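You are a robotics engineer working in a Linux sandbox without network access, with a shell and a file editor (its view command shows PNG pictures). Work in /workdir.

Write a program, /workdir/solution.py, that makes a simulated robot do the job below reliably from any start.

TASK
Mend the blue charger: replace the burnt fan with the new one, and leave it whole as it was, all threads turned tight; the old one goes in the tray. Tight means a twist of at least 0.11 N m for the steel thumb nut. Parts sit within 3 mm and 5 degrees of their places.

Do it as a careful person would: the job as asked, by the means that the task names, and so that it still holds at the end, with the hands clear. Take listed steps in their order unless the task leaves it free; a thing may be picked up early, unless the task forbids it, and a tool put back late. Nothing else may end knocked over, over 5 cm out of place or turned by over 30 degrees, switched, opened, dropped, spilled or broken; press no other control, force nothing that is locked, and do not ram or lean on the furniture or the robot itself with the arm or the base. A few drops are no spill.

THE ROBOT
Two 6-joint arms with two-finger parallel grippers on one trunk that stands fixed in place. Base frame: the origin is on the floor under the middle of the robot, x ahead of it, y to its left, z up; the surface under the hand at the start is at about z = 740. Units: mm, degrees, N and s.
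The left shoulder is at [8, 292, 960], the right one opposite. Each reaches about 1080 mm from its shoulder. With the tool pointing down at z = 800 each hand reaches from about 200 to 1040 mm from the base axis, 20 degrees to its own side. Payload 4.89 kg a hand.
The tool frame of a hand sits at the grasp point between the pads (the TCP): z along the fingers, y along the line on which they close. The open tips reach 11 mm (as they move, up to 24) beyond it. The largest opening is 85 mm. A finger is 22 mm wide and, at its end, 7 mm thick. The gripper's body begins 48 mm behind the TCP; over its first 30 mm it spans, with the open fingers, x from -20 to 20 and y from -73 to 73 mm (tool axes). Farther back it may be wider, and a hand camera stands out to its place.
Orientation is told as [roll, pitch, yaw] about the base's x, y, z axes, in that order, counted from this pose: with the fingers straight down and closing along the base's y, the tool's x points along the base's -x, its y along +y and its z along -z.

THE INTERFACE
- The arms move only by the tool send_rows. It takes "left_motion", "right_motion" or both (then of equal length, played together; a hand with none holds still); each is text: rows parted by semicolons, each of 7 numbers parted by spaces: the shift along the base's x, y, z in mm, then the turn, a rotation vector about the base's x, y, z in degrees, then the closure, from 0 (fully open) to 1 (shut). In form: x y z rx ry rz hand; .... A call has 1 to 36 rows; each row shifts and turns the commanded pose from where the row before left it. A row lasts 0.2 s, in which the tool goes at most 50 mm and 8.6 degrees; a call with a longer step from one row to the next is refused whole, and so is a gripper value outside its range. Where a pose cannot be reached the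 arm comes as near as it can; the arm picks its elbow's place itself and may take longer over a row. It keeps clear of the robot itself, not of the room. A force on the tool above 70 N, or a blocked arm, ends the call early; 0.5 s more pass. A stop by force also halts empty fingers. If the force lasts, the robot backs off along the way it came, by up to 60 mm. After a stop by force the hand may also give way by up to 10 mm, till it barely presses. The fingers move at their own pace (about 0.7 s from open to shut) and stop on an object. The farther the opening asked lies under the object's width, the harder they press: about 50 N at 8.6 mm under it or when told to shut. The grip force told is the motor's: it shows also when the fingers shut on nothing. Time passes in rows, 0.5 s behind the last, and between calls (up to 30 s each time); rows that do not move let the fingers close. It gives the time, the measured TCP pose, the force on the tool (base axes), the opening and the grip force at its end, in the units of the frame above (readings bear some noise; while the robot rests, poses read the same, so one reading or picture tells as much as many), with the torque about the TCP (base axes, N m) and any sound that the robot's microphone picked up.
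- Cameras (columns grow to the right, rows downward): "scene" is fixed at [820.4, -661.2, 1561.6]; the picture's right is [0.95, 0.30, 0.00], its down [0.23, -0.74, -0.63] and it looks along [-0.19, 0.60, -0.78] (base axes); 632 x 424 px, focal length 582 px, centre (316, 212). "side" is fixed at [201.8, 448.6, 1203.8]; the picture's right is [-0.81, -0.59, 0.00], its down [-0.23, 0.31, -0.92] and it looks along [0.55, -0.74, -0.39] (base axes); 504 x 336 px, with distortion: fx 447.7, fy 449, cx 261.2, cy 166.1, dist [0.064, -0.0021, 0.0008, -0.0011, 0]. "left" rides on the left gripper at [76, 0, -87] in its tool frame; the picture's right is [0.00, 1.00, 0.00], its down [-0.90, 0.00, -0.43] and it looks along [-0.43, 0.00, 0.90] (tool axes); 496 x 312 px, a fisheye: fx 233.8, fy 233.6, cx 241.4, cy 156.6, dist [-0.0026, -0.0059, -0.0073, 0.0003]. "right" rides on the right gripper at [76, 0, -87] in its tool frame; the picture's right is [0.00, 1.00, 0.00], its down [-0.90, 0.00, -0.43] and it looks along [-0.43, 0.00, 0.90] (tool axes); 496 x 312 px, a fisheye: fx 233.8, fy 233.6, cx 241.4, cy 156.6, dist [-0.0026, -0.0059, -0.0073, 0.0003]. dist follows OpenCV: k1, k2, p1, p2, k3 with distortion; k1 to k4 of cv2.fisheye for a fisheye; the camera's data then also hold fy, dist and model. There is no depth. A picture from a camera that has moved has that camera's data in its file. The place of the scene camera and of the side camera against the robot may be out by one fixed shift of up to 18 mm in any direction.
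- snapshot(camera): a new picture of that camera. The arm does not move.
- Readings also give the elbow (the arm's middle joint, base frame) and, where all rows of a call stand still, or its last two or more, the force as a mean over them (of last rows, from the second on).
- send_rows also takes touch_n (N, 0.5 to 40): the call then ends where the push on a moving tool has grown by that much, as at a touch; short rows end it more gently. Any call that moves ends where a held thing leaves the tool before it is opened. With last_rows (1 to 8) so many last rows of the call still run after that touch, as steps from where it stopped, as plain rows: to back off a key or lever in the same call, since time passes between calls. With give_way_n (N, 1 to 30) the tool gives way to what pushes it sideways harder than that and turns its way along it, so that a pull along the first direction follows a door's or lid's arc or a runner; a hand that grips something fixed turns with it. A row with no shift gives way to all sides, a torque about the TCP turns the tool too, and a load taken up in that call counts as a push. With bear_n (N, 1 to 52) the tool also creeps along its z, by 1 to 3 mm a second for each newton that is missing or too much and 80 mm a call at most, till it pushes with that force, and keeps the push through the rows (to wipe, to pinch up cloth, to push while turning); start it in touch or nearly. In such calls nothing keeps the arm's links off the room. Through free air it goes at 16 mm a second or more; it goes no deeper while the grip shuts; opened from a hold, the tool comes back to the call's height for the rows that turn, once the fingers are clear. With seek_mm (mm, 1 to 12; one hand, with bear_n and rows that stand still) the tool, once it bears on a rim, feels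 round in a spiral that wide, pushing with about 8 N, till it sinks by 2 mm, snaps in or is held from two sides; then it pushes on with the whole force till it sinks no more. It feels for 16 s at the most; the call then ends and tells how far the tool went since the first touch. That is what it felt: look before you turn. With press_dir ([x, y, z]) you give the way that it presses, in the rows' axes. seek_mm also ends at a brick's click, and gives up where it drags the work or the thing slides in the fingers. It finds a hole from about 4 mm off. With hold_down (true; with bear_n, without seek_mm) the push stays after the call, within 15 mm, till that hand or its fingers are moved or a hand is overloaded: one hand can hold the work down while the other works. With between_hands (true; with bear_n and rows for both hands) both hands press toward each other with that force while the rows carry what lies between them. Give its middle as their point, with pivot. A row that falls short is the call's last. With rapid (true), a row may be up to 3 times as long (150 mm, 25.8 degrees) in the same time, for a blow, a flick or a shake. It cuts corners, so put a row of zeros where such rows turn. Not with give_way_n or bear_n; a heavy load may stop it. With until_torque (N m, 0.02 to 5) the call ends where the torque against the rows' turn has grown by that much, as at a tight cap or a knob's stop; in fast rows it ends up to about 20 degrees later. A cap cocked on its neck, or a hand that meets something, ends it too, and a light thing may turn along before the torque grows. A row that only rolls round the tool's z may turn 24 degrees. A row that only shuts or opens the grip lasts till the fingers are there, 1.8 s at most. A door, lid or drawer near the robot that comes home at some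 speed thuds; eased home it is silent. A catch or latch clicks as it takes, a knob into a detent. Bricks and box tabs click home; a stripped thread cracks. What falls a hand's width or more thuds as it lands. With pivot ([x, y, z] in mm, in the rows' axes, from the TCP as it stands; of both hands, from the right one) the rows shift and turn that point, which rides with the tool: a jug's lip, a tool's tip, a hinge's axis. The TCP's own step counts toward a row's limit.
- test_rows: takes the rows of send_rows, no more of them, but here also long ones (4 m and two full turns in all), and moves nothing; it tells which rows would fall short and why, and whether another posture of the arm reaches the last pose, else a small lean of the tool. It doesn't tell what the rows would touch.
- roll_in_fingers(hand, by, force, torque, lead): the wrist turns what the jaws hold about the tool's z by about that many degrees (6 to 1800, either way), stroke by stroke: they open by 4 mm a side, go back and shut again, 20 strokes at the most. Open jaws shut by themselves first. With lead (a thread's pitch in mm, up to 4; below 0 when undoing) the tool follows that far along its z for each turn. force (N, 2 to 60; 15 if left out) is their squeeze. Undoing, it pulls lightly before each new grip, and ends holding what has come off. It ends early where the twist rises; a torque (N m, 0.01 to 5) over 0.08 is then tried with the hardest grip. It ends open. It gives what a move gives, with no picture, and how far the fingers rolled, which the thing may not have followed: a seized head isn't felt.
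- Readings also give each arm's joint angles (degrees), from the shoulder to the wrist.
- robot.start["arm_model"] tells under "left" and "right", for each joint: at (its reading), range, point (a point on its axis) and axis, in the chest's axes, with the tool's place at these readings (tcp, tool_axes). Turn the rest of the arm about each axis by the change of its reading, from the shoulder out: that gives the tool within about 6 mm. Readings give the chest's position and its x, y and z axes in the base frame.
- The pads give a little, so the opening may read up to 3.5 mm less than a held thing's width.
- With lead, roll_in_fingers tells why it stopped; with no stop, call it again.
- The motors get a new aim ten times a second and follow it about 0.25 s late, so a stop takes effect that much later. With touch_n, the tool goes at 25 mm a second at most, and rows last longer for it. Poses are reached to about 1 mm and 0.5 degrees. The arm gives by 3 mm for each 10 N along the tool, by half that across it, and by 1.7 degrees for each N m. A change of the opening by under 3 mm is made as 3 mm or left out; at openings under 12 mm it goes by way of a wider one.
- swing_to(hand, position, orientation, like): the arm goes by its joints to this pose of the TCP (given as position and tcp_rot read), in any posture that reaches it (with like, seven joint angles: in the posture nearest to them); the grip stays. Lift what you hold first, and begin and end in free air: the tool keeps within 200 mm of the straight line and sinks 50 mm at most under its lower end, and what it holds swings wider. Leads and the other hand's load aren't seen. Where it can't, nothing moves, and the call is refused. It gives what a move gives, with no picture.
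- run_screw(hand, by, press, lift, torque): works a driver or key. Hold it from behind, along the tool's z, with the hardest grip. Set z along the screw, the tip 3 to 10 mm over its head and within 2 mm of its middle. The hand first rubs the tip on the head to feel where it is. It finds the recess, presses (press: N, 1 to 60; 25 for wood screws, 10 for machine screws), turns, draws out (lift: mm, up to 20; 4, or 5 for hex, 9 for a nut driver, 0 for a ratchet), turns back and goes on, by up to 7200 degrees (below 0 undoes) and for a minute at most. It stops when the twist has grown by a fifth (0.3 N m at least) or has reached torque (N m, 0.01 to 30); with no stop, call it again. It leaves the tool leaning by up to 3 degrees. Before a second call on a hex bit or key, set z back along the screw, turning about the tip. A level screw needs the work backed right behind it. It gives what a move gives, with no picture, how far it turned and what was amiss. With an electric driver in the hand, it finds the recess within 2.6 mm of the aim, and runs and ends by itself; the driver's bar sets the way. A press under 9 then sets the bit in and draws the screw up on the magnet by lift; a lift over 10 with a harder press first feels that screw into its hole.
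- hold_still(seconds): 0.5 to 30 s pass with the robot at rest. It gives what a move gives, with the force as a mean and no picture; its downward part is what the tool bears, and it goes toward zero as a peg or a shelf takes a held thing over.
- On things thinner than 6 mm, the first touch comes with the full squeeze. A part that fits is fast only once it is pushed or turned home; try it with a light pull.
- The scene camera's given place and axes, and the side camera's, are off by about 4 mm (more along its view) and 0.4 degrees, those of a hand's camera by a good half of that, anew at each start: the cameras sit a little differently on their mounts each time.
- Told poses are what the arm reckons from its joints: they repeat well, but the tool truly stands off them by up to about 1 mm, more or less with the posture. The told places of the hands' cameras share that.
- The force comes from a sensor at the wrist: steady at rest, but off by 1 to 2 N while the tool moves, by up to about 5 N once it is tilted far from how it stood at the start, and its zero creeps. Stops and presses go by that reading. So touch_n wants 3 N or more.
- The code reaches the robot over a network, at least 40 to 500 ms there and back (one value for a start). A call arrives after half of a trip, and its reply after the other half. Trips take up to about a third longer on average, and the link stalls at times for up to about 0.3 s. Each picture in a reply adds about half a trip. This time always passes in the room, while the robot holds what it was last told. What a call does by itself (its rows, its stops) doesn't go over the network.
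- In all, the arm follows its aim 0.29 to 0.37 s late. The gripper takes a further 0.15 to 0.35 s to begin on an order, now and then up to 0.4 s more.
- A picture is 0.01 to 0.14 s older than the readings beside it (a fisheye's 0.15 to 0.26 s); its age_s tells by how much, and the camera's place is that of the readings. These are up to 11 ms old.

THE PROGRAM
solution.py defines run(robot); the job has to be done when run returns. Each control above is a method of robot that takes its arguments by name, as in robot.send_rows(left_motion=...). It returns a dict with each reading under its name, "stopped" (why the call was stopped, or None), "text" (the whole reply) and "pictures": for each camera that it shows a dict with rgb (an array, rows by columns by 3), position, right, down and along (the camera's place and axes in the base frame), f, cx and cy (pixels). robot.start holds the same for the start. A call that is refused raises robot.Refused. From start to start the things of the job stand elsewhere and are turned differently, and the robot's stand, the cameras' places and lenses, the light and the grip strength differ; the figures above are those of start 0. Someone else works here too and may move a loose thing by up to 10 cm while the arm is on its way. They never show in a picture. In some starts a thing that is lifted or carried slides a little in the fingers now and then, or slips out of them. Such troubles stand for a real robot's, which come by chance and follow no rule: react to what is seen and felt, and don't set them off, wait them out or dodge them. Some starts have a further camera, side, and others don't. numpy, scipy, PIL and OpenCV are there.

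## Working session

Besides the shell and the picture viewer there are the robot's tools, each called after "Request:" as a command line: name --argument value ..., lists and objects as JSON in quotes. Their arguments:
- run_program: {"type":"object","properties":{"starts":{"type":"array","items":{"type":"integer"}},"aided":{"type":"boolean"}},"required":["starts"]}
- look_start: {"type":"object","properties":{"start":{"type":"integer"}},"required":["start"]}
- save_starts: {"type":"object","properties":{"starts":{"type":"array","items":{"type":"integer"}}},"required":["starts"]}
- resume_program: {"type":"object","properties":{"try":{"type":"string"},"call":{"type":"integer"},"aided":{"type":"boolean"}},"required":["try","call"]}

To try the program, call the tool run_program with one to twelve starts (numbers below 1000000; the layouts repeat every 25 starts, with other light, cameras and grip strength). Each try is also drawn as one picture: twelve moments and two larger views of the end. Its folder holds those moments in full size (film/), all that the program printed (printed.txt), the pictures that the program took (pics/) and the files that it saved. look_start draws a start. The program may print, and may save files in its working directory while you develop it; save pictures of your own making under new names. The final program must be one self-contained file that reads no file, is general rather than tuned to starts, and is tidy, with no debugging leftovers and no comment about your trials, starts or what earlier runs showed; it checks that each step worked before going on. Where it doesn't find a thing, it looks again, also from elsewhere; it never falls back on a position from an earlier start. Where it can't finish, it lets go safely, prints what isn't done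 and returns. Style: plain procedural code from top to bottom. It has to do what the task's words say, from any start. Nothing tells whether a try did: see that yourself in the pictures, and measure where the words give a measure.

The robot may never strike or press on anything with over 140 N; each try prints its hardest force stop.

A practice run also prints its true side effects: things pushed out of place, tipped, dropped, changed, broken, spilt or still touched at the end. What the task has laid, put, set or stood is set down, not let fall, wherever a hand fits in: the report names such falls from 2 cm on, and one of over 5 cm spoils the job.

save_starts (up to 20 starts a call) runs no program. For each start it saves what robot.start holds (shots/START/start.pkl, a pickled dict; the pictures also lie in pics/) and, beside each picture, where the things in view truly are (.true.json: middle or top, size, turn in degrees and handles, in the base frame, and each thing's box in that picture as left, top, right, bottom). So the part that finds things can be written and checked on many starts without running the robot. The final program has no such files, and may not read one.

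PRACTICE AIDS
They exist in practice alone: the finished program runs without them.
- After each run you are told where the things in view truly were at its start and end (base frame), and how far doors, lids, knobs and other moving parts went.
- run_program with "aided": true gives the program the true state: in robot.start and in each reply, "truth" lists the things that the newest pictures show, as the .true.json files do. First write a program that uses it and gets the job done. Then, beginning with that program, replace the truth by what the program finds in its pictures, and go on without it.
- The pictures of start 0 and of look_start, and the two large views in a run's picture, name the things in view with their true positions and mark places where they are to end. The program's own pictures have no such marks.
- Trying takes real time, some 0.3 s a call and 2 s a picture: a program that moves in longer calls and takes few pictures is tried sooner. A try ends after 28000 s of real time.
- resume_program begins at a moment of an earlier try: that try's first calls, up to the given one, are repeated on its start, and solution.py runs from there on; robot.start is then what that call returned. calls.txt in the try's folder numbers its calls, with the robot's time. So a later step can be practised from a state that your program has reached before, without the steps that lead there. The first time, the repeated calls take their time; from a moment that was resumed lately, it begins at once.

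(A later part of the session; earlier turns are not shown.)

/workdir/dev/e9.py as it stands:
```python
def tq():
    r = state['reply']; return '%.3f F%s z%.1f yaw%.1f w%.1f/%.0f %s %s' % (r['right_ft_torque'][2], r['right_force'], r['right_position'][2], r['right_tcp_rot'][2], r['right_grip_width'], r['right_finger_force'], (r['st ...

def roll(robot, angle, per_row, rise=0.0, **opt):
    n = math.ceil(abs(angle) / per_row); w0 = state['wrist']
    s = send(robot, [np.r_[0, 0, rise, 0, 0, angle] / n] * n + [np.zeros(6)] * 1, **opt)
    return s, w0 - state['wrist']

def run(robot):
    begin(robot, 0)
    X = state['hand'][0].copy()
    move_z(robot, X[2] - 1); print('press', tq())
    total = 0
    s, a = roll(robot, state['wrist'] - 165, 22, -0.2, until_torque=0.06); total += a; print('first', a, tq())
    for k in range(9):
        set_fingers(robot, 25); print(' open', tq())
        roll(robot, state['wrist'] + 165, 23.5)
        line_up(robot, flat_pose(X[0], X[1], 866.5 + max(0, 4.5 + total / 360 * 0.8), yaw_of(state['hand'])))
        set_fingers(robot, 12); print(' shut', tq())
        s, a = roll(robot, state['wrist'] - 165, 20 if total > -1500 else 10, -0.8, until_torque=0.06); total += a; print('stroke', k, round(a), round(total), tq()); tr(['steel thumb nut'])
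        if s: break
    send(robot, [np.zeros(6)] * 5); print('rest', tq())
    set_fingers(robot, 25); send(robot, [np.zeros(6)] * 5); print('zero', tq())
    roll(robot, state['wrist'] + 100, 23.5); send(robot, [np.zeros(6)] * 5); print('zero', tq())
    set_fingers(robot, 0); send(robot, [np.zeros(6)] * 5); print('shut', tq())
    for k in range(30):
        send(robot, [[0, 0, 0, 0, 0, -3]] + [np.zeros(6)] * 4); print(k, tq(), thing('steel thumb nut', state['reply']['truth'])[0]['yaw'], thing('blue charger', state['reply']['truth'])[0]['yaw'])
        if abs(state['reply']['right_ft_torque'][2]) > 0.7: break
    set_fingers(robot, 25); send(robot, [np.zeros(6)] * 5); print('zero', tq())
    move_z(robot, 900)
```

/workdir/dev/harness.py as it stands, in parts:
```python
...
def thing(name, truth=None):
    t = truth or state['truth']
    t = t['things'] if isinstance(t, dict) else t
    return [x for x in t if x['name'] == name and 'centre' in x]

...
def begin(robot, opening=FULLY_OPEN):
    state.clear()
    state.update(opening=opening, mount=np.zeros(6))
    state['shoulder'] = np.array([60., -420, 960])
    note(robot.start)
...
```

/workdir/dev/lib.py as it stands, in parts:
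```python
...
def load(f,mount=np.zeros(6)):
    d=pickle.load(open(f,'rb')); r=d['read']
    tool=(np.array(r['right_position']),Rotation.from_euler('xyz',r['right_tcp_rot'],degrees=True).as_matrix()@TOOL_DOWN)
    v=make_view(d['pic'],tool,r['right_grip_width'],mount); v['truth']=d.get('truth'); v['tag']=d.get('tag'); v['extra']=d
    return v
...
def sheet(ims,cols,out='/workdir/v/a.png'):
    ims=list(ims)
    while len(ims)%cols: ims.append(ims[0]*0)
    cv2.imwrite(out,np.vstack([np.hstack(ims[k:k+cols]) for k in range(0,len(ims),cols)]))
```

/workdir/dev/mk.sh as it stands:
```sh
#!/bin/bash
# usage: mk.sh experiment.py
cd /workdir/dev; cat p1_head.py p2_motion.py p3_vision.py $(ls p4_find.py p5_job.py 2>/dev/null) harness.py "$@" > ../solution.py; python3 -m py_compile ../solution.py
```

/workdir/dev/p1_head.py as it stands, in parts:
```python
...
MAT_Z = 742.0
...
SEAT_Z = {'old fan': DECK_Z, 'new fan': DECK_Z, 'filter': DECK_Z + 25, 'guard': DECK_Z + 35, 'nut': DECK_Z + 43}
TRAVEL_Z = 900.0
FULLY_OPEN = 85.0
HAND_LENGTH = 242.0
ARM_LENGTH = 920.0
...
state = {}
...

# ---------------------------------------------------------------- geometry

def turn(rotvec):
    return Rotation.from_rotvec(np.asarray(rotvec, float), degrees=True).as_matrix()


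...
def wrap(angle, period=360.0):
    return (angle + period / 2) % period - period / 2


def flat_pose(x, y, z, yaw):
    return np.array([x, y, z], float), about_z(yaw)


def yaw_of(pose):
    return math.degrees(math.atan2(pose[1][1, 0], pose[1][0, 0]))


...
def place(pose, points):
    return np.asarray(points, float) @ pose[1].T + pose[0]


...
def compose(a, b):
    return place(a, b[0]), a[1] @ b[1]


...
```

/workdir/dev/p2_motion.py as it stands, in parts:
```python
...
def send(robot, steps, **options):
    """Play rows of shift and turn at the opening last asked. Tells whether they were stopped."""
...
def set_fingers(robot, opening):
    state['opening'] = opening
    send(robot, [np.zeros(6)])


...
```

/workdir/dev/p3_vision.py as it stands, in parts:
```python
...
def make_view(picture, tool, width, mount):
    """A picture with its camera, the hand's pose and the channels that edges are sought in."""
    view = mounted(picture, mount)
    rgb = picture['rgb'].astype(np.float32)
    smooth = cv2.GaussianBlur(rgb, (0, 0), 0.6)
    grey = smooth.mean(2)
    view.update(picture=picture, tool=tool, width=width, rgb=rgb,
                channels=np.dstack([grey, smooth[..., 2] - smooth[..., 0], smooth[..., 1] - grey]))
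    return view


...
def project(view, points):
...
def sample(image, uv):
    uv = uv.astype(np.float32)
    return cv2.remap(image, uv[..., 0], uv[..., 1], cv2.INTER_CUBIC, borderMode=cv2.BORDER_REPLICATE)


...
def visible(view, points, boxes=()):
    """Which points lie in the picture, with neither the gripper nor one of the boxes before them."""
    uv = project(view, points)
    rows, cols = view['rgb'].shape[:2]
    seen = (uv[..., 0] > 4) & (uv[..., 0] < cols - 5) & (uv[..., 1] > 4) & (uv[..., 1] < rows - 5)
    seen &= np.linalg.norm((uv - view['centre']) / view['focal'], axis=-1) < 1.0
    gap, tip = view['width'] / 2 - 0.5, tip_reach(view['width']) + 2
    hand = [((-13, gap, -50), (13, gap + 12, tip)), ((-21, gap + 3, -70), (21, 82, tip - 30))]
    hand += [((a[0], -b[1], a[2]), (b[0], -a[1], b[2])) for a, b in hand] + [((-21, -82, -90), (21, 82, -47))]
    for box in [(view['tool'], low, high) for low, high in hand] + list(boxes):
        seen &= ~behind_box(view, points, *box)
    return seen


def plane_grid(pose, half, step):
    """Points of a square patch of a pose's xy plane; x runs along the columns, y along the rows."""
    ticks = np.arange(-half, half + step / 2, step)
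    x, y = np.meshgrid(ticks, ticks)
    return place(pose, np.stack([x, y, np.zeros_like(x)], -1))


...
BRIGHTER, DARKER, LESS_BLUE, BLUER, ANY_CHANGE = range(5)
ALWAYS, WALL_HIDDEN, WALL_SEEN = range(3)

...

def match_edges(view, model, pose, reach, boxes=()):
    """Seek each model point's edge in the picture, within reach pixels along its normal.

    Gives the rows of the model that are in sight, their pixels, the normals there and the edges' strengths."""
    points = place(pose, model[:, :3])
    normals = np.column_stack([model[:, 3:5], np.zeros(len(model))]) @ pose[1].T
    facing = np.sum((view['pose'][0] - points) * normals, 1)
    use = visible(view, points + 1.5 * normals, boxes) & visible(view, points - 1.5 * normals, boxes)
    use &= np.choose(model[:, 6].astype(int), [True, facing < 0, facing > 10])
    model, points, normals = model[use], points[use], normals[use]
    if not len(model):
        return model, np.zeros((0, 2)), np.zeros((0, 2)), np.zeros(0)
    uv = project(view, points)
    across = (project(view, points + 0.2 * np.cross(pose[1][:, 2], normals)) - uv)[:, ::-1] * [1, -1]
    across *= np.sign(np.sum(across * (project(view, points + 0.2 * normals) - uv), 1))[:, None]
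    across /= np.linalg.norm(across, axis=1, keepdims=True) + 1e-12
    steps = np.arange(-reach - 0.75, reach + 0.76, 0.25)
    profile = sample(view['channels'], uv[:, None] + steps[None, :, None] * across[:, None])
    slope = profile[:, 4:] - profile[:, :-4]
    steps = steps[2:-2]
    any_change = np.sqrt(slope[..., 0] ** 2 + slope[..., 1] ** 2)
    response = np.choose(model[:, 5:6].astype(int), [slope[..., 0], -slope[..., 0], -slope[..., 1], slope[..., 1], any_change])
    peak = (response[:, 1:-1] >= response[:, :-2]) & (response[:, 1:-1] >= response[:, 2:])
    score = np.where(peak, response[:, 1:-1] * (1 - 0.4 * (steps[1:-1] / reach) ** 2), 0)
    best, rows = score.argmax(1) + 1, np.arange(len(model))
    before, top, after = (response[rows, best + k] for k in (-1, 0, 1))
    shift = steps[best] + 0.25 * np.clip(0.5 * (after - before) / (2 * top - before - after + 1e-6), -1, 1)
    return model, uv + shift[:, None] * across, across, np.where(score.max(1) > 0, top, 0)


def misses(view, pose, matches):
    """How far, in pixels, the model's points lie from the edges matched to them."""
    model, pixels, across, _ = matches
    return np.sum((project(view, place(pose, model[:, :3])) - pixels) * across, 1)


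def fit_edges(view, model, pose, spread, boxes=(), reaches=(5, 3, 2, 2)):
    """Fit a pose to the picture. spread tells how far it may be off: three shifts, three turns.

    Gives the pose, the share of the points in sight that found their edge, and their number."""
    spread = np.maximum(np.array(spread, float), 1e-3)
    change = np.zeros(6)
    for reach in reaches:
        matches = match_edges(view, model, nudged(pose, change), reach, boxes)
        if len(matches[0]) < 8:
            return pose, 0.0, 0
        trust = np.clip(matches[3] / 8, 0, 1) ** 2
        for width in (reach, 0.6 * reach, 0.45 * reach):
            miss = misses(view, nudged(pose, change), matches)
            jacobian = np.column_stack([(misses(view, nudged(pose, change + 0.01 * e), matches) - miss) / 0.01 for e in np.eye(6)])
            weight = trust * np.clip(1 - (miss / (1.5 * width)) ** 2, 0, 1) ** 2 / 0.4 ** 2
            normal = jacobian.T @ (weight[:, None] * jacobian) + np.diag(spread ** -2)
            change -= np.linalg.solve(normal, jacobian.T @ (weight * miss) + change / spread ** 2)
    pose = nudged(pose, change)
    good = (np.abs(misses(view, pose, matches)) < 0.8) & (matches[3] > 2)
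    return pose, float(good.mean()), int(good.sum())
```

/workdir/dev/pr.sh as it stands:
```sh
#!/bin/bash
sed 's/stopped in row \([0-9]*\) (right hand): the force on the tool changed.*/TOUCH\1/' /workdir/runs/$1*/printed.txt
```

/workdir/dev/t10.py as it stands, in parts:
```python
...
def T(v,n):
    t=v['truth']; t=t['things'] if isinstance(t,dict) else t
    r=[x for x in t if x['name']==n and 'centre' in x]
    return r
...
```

```bash
cd /workdir; dev/pr.sh 013 | grep -v '650.0, -321' | head -50
```

```text
press -0.040 F[-3.8, -1.0, 2.7] z871.1 yaw-85.3 w15.6/50  
first -63.099999999999994 -0.010 F[1.4, -0.8, 1.7] z871.0 yaw-148.5 w15.6/50  
 open 0.010 F[1.1, 0.2, -0.2] z869.9 yaw-148.4 w25.1/0  
 shut 0.000 F[1.4, -2.5, -0.3] z871.2 yaw-178.3 w15.6/19  
stroke 0 -330 -393 -0.010 F[1.3, -3.3, -0.3] z870.5 yaw-148.3 w15.2/19  
     steel thumb nut [594.0, -123.0, 852.0] -103.0 0 [845.0, 859.0]
 open -0.010 F[0.7, -0.2, -0.1] z870.4 yaw-148.3 w24.7/0  
 shut -0.010 F[1.4, -2.7, -0.2] z870.3 yaw-178.1 w15.2/19  
stroke 1 -330 -723 0.010 F[0.5, -1.4, -0.7] z869.7 yaw-148.3 w15.6/19  
     steel thumb nut [594.0, -123.0, 851.0] -72.0 0 [844.0, 858.0]
 open -0.010 F[0.4, 0.3, -0.8] z869.7 yaw-148.3 w24.7/0  
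 shut -0.020 F[-1.9, -3.9, 0.0] z869.8 yaw-178.4 w15.6/20  
stroke 2 -330 -1053 -0.010 F[-1.2, -3.9, 0.5] z869.0 yaw-148.2 w15.6/19  
     steel thumb nut [594.0, -123.0, 851.0] -42.0 0 [844.0, 858.0]
 open -0.010 F[1.0, 0.5, -0.1] z869.0 yaw-148.2 w24.7/0  
 shut 0.010 F[0.9, -2.9, -1.0] z869.3 yaw-178.7 w15.6/20  
stroke 3 -330 -1383 -0.010 F[1.0, -0.8, -0.4] z868.4 yaw-148.3 w15.6/18  
     steel thumb nut [594.0, -123.0, 850.0] -11.0 0 [843.0, 857.0]
 open 0.000 F[0.5, 0.1, -0.3] z868.4 yaw-148.2 w24.7/0  
 shut -0.010 F[1.0, -3.1, -0.5] z867.9 yaw-178.5 w15.6/19  
stroke 4 -330 -1713 0.000 F[0.8, -3.4, -0.1] z867.0 yaw-148.4 w15.6/19  
     steel thumb nut [594.0, -123.0, 849.0] 19.0 0 [842.0, 856.0]
 open -0.010 F[0.8, -0.2, 0.0] z867.2 yaw-148.4 w24.7/0  
 shut 0.010 F[1.5, -2.8, -0.3] z867.7 yaw-178.1 w15.6/19  
stroke 5 -330 -2043 0.000 F[1.8, -2.6, 0.1] z867.2 yaw-148.6 w15.6/19  
     steel thumb nut [594.0, -123.0, 849.0] 48.0 0 [842.0, 856.0]
 open 0.000 F[0.9, 0.1, -0.7] z866.9 yaw-148.3 w24.7/0  
 shut 0.010 F[1.1, -2.9, 1.7] z866.8 yaw-177.8 w15.6/19  
stroke 6 -109 -2152 -0.040 F[0.8, 0.4, -0.5] z866.5 yaw73.1 w15.6/19 stopped in row 12 (right hand): the torque grew by the amount asked; the commanded pose is now the measured on 
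     steel thumb nut [594.0, -123.0, 848.0] -60.0 0 [841.0, 855.0]
rest 0.000 F[0.9, 0.3, -0.7] z866.5 yaw73.2 w15.6/19  
zero -0.010 F[0.7, 0.6, -0.6] z866.5 yaw73.2 w24.7/0  
zero -0.010 F[0.8, 0.2, -0.5] z866.4 yaw116.4 w24.7/0  
shut -0.010 F[1.2, 0.3, -0.4] z866.4 yaw116.4 w16.0/50  
0 0.010 F[0.8, 0.4, -0.5] z866.4 yaw113.6 w16.0/50   -63.0 -86.0
1 0.010 F[0.7, 0.8, -0.9] z866.4 yaw110.5 w16.0/50   -66.0 -86.0
2 -0.010 F[1.2, 0.3, -0.4] z866.4 yaw107.8 w16.0/51   -69.0 -86.0
3 0.020 F[0.7, 0.3, -0.6] z866.4 yaw104.5 w16.0/50   -72.0 -86.0
4 0.020 F[0.9, -0.2, -0.3] z866.4 yaw101.7 w16.0/50   -75.0 -86.0
5 0.040 F[0.5, 0.3, -0.5] z866.4 yaw98.6 w16.0/49   -78.0 -86.0
6 0.030 F[1.4, 0.4, -0.4] z866.4 yaw95.5 w16.0/50   -81.0 -86.0
7 0.040 F[1.0, 0.7, -0.4] z866.4 yaw92.8 w16.0/50   -84.0 -86.0
8 0.030 F[0.5, 0.4, -0.1] z866.4 yaw89.7 w16.0/49   -87.0 -86.0
9 0.050 F[0.2, 0.3, -0.2] z866.4 yaw86.6 w16.0/49   -90.0 -86.0
10 0.030 F[0.5, 0.7, 0.0] z866.4 yaw83.5 w16.0/50   -93.0 -86.0
11 0.040 F[0.8, 0.2, -0.7] z866.4 yaw80.5 w16.0/49   -96.0 -86.0
12 0.040 F[1.3, 0.9, -0.5] z866.4 yaw77.6 w15.6/50   -96.0 -86.0
13 0.000 F[1.8, 1.0, -0.7] z866.4 yaw74.6 w15.6/50   -97.0 -86.0
14 0.030 F[-0.3, 0.6, -0.1] z866.4 yaw71.5 w15.6/50   -97.0 -86.0
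15 0.020 F[1.7, 0.2, -0.6] z866.4 yaw68.6 w15.6/50   -98.0 -86.0
```

```bash
cd /workdir/dev; python3 - <<'E'
s=open('e9.py').read()
s=s[:s.index('def run(robot)')]
s+='''
def ny(): return thing('steel thumb nut', state['reply']['truth'])[0]['yaw'], thing('blue charger', state['reply']['truth'])[0]['yaw']

def run(robot):
    begin(robot, 25)
    print(tq())
    for t in (0.06, 0.08, 0.1, 0.12, 0.14, 0.17, 0.2, 0.25, 0.3):
        roll(robot, state['wrist'] + 100, 23.5)
        set_fingers(robot, 0); send(robot, [np.zeros(6)] * 2)
        s, a = roll(robot, -90, 3, 0, until_torque=t); print(t, round(a), ny(), tq())
        set_fingers(robot, 25)
'''
open('e10.py','w').write(s)
E
./mk.sh e10.py; tail -2 ../runs/013*/calls.txt
```

```text
490 952.8 s send_rows
491 953.9 s send_rows
```

Request:
resume_program --try "013_start0" --call 456 --aided true

```text
start 0: the program ran to its end; ended at 962 s after 45 calls; force stops 0; side effects: fr old was dropped, not set down; picture: runs/014_start0/film.png
truly, at the start (base frame, mm): blue charger middle [622.0, -146.0, 795.0], turned -86.0 degrees; new fan middle [823.0, -61.0, 754.0], turned -100.0 degrees; white dust filter middle [622.0, -146.0, 828.0], turned -86.0 degrees; grey finger guard middle [622.0, -146.0, 837.0], turned -86.0 degrees; steel thumb nut middle [595.0, -122.0, 848.0], turned -86.0 degrees; steel thumb nut middle [648.0, -169.0, 848.0], turned -86.0 degrees; burnt fan middle [622.0, -150.0, 810.0], turned -86.0 degrees; tray top [709.0, 40.0, 746.0], turned -90.0 degrees; silver finned converter middle [694.0, 161.0, 752.0], turned 3.0 degrees; tray middle [709.0, 40.0, 754.0], turned -90.0 degrees; brown return box right front ear middle [607.0, 250.0, 741.0], turned to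 -0.0 degrees (shut 90.0, open 0.0); brown return box right side middle [676.0, 250.0, 741.0], turned to 0.0 degrees (shut 90.0, open 0.0); brown return box right back ear middle [743.0, 250.0, 741.0], turned to 0.0 degrees (shut 90.0, open 0.0); brown return box inner wall middle [563.0, 350.0, 741.0], turned to 0.0 degrees (shut 90.0, open 0.0); brown return box wall top middle [585.0, 350.0, 741.0], turned to -0.0 degrees (shut 90.0, open 0.0); brown return box front wall middle [607.0, 350.0, 741.0], turned to -0.0 degrees (shut 90.0, open 0.0)
truly, at the end (base frame, mm): blue charger middle [621.0, -146.0, 795.0], turned -86.0 degrees; new fan middle [622.0, -150.0, 810.0], turned -85.0 degrees; white dust filter middle [621.0, -146.0, 828.0], turned -85.0 degrees; grey finger guard middle [621.0, -146.0, 837.0], turned -86.0 degrees; steel thumb nut middle [594.0, -123.0, 848.0], turned -126.0 degrees; steel thumb nut middle [650.0, -321.0, 749.0], turned 91.0 degrees; burnt fan middle [709.0, 36.0, 758.0], turned -93.0 degrees; tray top [709.0, 40.0, 746.0], turned -90.0 degrees; tray middle [709.0, 40.0, 754.0], turned -90.0 degrees; silver finned converter middle [694.0, 161.0, 752.0], turned 3.0 degrees; brown return box right front ear middle [607.0, 250.0, 741.0], turned to -0.0 degrees (shut 90.0, open 0.0); brown return box right side middle [676.0, 250.0, 741.0], turned to 0.0 degrees (shut 90.0, open 0.0); brown return box right back ear middle [743.0, 250.0, 741.0], turned to 0.0 degrees (shut 90.0, open 0.0); brown return box inner wall middle [563.0, 350.0, 741.0], turned to 0.0 degrees (shut 90.0, open 0.0); brown return box wall top middle [585.0, 350.0, 741.0], turned to -0.0 degrees (shut 90.0, open 0.0); brown return box front wall middle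 [607.0, 350.0, 741.0], turned to -0.0 degrees (shut 90.0, open 0.0)
truly, parts that move: brown return box right front ear turns from 90 (shut) to 0 (open) degrees: -0 at the start, -0 to -0 on the way, -0 at the end; brown return box right side turns from 90 (shut) to 0 (open) degrees: 0 at the start, 0 to 0 on the way, 0 at the end; brown return box right back ear turns from 90 (shut) to 0 (open) degrees: 0 at the start, 0 to 0 on the way, 0 at the end; brown return box inner wall turns from 90 (shut) to 0 (open) degrees: 0 at the start, 0 to 0 on the way, 0 at the end; brown return box wall top turns from 90 (shut) to 0 (open) degrees: -0 at the start, -0 to -0 on the way, -0 at the end; brown return box front wall turns from 90 (shut) to 0 (open) degrees: -0 at the start, -0 to -0 on the way, -0 at the end
-0.010 F[0.8, 0.2, -0.5] z866.5 yaw116.4 w24.7/0  
0.06 -6 (-67.0, -86.0) -0.020 F[0.5, 0.5, -0.7] z866.5 yaw110.8 w16.0/50 stopped in row 3 (right hand): the torque grew by the amount asked; the commanded pose is now the measured one 
0.08 -10 (-77.0, -86.0) -0.050 F[0.8, 0.2, -0.8] z866.5 yaw106.2 w16.0/50 stopped in row 5 (right hand): the torque grew by the amount asked; the commanded pose is now the measured one 
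0.1 -6 (-82.0, -86.0) -0.050 F[1.5, 0.7, -0.2] z866.6 yaw110.8 w15.6/50 stopped in row 3 (right hand): the torque grew by the amount asked; the commanded pose is now the measured one 
0.12 -6 (-88.0, -86.0) -0.070 F[0.9, 0.4, -0.4] z866.6 yaw110.5 w15.6/50 stopped in row 3 (right hand): the torque grew by the amount asked; the commanded pose is now the measured one 
0.14 -11 (-92.0, -86.0) -0.080 F[0.6, 0.4, -0.9] z866.5 yaw106.0 w15.6/50 stopped in row 5 (right hand): the torque grew by the amount asked; the commanded pose is now the measured one 
0.17 -28 (-106.0, -86.0) -0.090 F[0.1, 0.0, -0.2] z866.5 yaw88.4 w15.2/50 stopped in row 12 (right hand): the torque grew by the amount asked; the commanded pose is now the measured on 
0.2 -4 (-111.0, -86.0) -0.110 F[1.1, -0.1, -0.9] z866.5 yaw112.1 w15.6/50 stopped in row 3 (right hand): the torque grew by the amount asked; the commanded pose is now the measured one 
0.25 -16 (-123.0, -86.0) -0.180 F[0.3, -0.4, 0.0] z866.6 yaw101.0 w15.2/50 stopped in row 7 (right hand): the torque grew by the amount asked; the commanded pose is now the measured one 
0.3 -22 (-126.0, -86.0) -0.090 F[0.6, 0.3, -0.4] z866.5 yaw94.7 w15.6/50 stopped in row 9 (right hand): the torque grew by the amount asked; the commanded pose is now the measured one
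```

```bash
cd /workdir/dev; python3 - <<'E'
p='p3_vision.py'; s=open(p).read()
s=s.replace("""    view.update(picture=picture, tool=tool, width=width, rgb=rgb,
""","""    view.update(picture=picture, tool=tool, width=width, rgb=rgb, soft=cv2.GaussianBlur(rgb, (0, 0), 1.1), boxes=[],
""")
s=s.replace("""    for box in [(view['tool'], low, high) for low, high in hand] + list(boxes):""","""    for box in [(view['tool'], low, high) for low, high in hand] + view['boxes'] + list(boxes):""")
a=s.index('def match_edges'); b=s.index('    if not len(model):')
s=s[:a]+'''def in_sight(view, model, pose, boxes=()):
    """The rows of a model whose edges can be seen at this pose."""
    points = place(pose, model[:, :3])
    normals = model[:, 3:5] @ pose[1][:, :2].T
    facing = np.sum((view['pose'][0] - points) * normals, 1)
    use = visible(view, points + 1.5 * normals, boxes) & visible(view, points - 1.5 * normals, boxes)
    return model[use & np.choose(model[:, 6].astype(int), [True, facing < 0])]


def changes(kinds, step):
    """Steps in the picture's channels, each read as the kind of change that its edge should show."""
    grey, blue = step[..., 0], step[..., 1]
    return np.choose(kinds.astype(int), [grey, -grey, -blue, blue, np.hypot(grey, blue)])


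def best_match(view, model, pose, ranges, boxes=()):
    """Try a grid of poses round this one: ranges gives the shifts along its axes and the turns about them.

    Gives the pose at which the model's edges show best, and how well, up to 1."""
    model = in_sight(view, model, pose, boxes)
    if len(model) < 12:
        return pose, 0.0
    grid = np.stack(np.meshgrid(*ranges), -1).reshape(-1, 6).astype(float)
    turns = turn(grid[:, 3:])
    sides = []
    for side in (-1.2, 1.2):
        points = model[:, :3] + side * np.pad(model[:, 3:5], ((0, 0), (0, 1)))
        points = np.einsum('gij,pj->gpi', turns, points) + grid[:, None, :3]
        sides.append(sample(view['channels'], project(view, place(pose, points))))
    level = (sides[0][..., 0] + sides[1][..., 0]) / 2 + 10
    scores = np.tanh(changes(model[:, 5], sides[1] - sides[0]) / (0.25 * level)).mean(1)
    best = scores.argmax()
    return compose(pose, (grid[best, :3], turns[best])), float(scores[best])


def match_edges(view, model, pose, reach, boxes=()):
    """Seek each model point's edge in the picture, within reach pixels along its normal.

    Gives the rows of the model that are in sight, their pixels, the normals there and the edges' strengths."""
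    model = in_sight(view, model, pose, boxes)
    points, normals = place(pose, model[:, :3]), model[:, 3:5] @ pose[1][:, :2].T
'''+s[b:]
a=s.index('    slope = profile'); b=s.index('    peak = ')
s=s[:a]+'''    response, steps = changes(model[:, 5:6], profile[:, 4:] - profile[:, :-4]), steps[2:-2]
'''+s[b:]
s=s.replace("ALWAYS, WALL_HIDDEN, WALL_SEEN = range(3)","ALWAYS, WALL_HIDDEN = range(2)")
a=s.index('def fit_edges')
s=s[:a]+'''def fit_edges(view, model, pose, spread, boxes=(), reaches=(3, 2, 2)):
    """Fit a pose to the picture. spread tells how far it may be off along and about its own axes.

    Gives the pose and the share of the points in sight that found their edge."""
    def changed(by):
        return compose(pose, (by[:3], turn(by[3:])))

    spread = np.maximum(np.array(spread, float), 1e-3)
    change = np.zeros(6)
    for reach in reaches:
        matches = match_edges(view, model, changed(change), reach, boxes)
        if len(matches[0]) < 12:
            return pose, 0.0
        trust = np.clip(matches[3] / 8, 0, 1) ** 2
        for width in (reach, 0.6 * reach, 0.45 * reach):
            miss = misses(view, changed(change), matches)
            slopes = np.column_stack([(misses(view, changed(change + 0.01 * e), matches) - miss) / 0.01 for e in np.eye(6)])
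            weight = trust * np.clip(1 - (miss / (1.5 * width)) ** 2, 0, 1) ** 2 / 0.4 ** 2
            normal = slopes.T @ (weight[:, None] * slopes) + np.diag(spread ** -2)
            change -= np.linalg.solve(normal, slopes.T @ (weight * miss) + change / spread ** 2)
    good = (np.abs(misses(view, changed(change), matches)) < 0.8) & (matches[3] > 2)
    return changed(change), float(good.mean())
'''
s=s.replace("np.dstack([grey, smooth[..., 2] - smooth[..., 0], smooth[..., 1] - grey])","np.dstack([grey, smooth[..., 2] - smooth[..., 0]])")
open(p,'w').write(s)
E
cat > p4_find.py <<'E'


# ---------------------------------------------------------------- colours
# How a thing looks from above: height above its frame, half length, half width, colour, yaws to try.

LOOKS = {
    'charger': (0, 88, 54, 'blue', range(0, 180, 5)),
    'tray': (13, 52, 60, 'yellow', range(0, 180, 4)),
    'new fan': (20, 30, 30, 'black', range(0, 90, 6)),
    'old fan': (20, 30, 30, 'brown', range(0, 90, 6)),
    'filter': (8, 30, 30, 'pale', range(0, 90, 6)),
    'guard': (7, 30, 30, 'pale', range(0, 90, 6)),
    'nut': (12, 8, 8, 'pale', [0]),
}


def tones(rgb):
    """Lightness, coolness and greenness, on a scale where the light's colour only adds a constant."""
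    red, green, blue = np.moveaxis(np.log(np.maximum(rgb, 0) + 4), -1, 0)
    return np.stack([green, blue - red, green - (red + blue) / 2], -1)


def ramp(value, low, high):
    return np.clip((value - low) / (high - low), 0, 1)


def colours(view, points):
    """How much each point looks like each colour, judged against the mat's."""
    light, cool, green = np.moveaxis(tones(sample(view['soft'], project(view, points))) - state['mat'], -1, 0)
    lit = ramp(light, -1.5, -1.1)
    hub = ramp(cool, 0.9, 1.2) * ramp(green, 0.02, 0.1)
    return {'mat': lit * ramp(np.hypot(cool, 2 * green), 0.26, 0.16),
            'blue': ramp(cool, 0.55, 0.8) * ramp(light, -2.0, -1.6),
            'yellow': ramp(cool, -0.4, -0.7) * ramp(green, 0.15, 0.3),
            'black': np.maximum(1 - lit, hub),
            'brown': ramp(light, -0.5, -0.9) * ramp(cool, 0.4, 0.2),
            'pale': lit * ramp(cool, 0.04, 0.24) * ramp(cool, 0.9, 0.7)}


def area_grid(z):
    return plane_grid(flat_pose(*AREA_MIDDLE, z, 0), AREA_HALF, CELL)


def learn_mat(views):
    """The mat's colour is the commonest one in the middle of the work area."""
    points = plane_grid(flat_pose(*AREA_MIDDLE, MAT_Z, 0), 170, 4)
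    seen = np.vstack([tones(sample(view['soft'], project(view, points)))[visible(view, points)] for view in views])
    seen = seen[(seen[:, 0] > math.log(45)) & (seen[:, 1] > -1) & (seen[:, 1] < 0.3)]
    tone = np.median(seen, 0)
    for width in (0.2, 0.12, 0.08):
        tone = np.median(seen[np.abs(seen[:, 1] - tone[1]) < width], 0)
    state['mat'] = tone


def search(view, name, z):
    """The place in a picture that looks most like this thing standing at height z: its pose and a score."""
    top, half_x, half_y, colour, yaws = LOOKS[kind(name)]
    points = area_grid(z + top)
    seen = visible(view, points).astype(np.float32)
    found = colours(view, points)
    like, mat = found[colour] * seen, found['mat'] * seen
    for other, pose in state['things'].items():
        if other != name and LOOKS[kind(other)][3] == colour:
            like *= np.linalg.norm(points[..., :2] - pose[0][:2], axis=-1) > 1.5 * LOOKS[kind(other)][1]
    best = None, 0.0
    for yaw in yaws:
        patch = plane_grid(flat_pose(0, 0, 0, -yaw), CELL * math.ceil(math.hypot(half_x + 16, half_y + 16) / CELL), CELL)
        beyond = np.maximum(np.abs(patch[..., 0]) - half_x, np.abs(patch[..., 1]) - half_y)
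        inside = ramp(beyond, CELL / 2, -CELL / 2)
        around = ramp(beyond, 16, 16 - CELL) - inside
        share = [cv2.filter2D(image.astype(np.float32), -1, zone / zone.sum(), borderType=cv2.BORDER_CONSTANT)
                 for image, zone in ((like, inside), (like, around), (mat, around))]
        scores = (share[0] - share[1]) * (0.3 + 0.7 * share[2])
        cell = np.unravel_index(scores.argmax(), scores.shape)
        if scores[cell] > best[1]:
            best = flat_pose(*points[cell][:2], z, yaw), float(scores[cell])
    return best
E
python3 - <<'E'
p='/workdir/dev/p1_head.py'; s=open(p).read()
s=s.replace("TRAVEL_Z = 900.0\n","TRAVEL_Z = 900.0\nAREA_MIDDLE, AREA_HALF, CELL = (750.0, -80.0), 450.0, 2.5\n")
s=s.replace('''# ---------------------------------------------------------------- geometry
''','''def kind(name):
    return name.rstrip(' 12')


# ---------------------------------------------------------------- geometry
''')
open(p,'w').write(s)
E
cat > t14.py <<'E'
from t10 import *
import time
NM={'charger':'blue charger','tray':'tray','new fan':'new fan'}
ims=[]
for d in sorted(glob.glob('../runs/009*')+glob.glob('../runs/010*')):
    V=[load(f) for f in sorted(glob.glob(d+'/*_out?.pkl'))]
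    learn_mat(V); state['things']={}
    s='%s %s'%(d[-2:],state['mat'])
    for n in NM:
        tr=[t for v in V for t in T(v,NM[n])][0]; s+=' | '
        for v in V:
            p,sc=search(v,n,798 if n=='charger' else 742)
            s+=' %.2f(%3.0f,%3.0f)'%(sc,np.linalg.norm(p[0][:2]-tr['centre'][:2]),wrap(yaw_of(p)-tr['yaw'],90 if n=='new fan' else 180)) if p else ' none'
    print(s)
    G=area_grid(742); b=0
    for v in V: b=np.maximum(b,colours(v,G)['mat']*visible(v,G))
    ims.append((b*255).astype(np.uint8))
sheet(ims,4)
E
time python3 t14.py
```

```text
26 [ 4.76 -0.28  0.05] |  0.45(  5,  2) 0.20(304,  7) |  0.54(  3,  2) 0.38( 34,-86) |  0.54(  4,  1) 0.12(206, 37)Traceback (most recent call last):
  File "/workdir/dev/t14.py", line 10, in <module>
    tr=[t for v in V for t in T(v,NM[n])][0]; s+=' | '
       ~~~~~~~~~~~~~~~~~~~~~~~~~~~~~~~~~~^^^
IndexError: list index out of range

real	0m9.816s
user	0m9.549s
sys	0m0.281s
```

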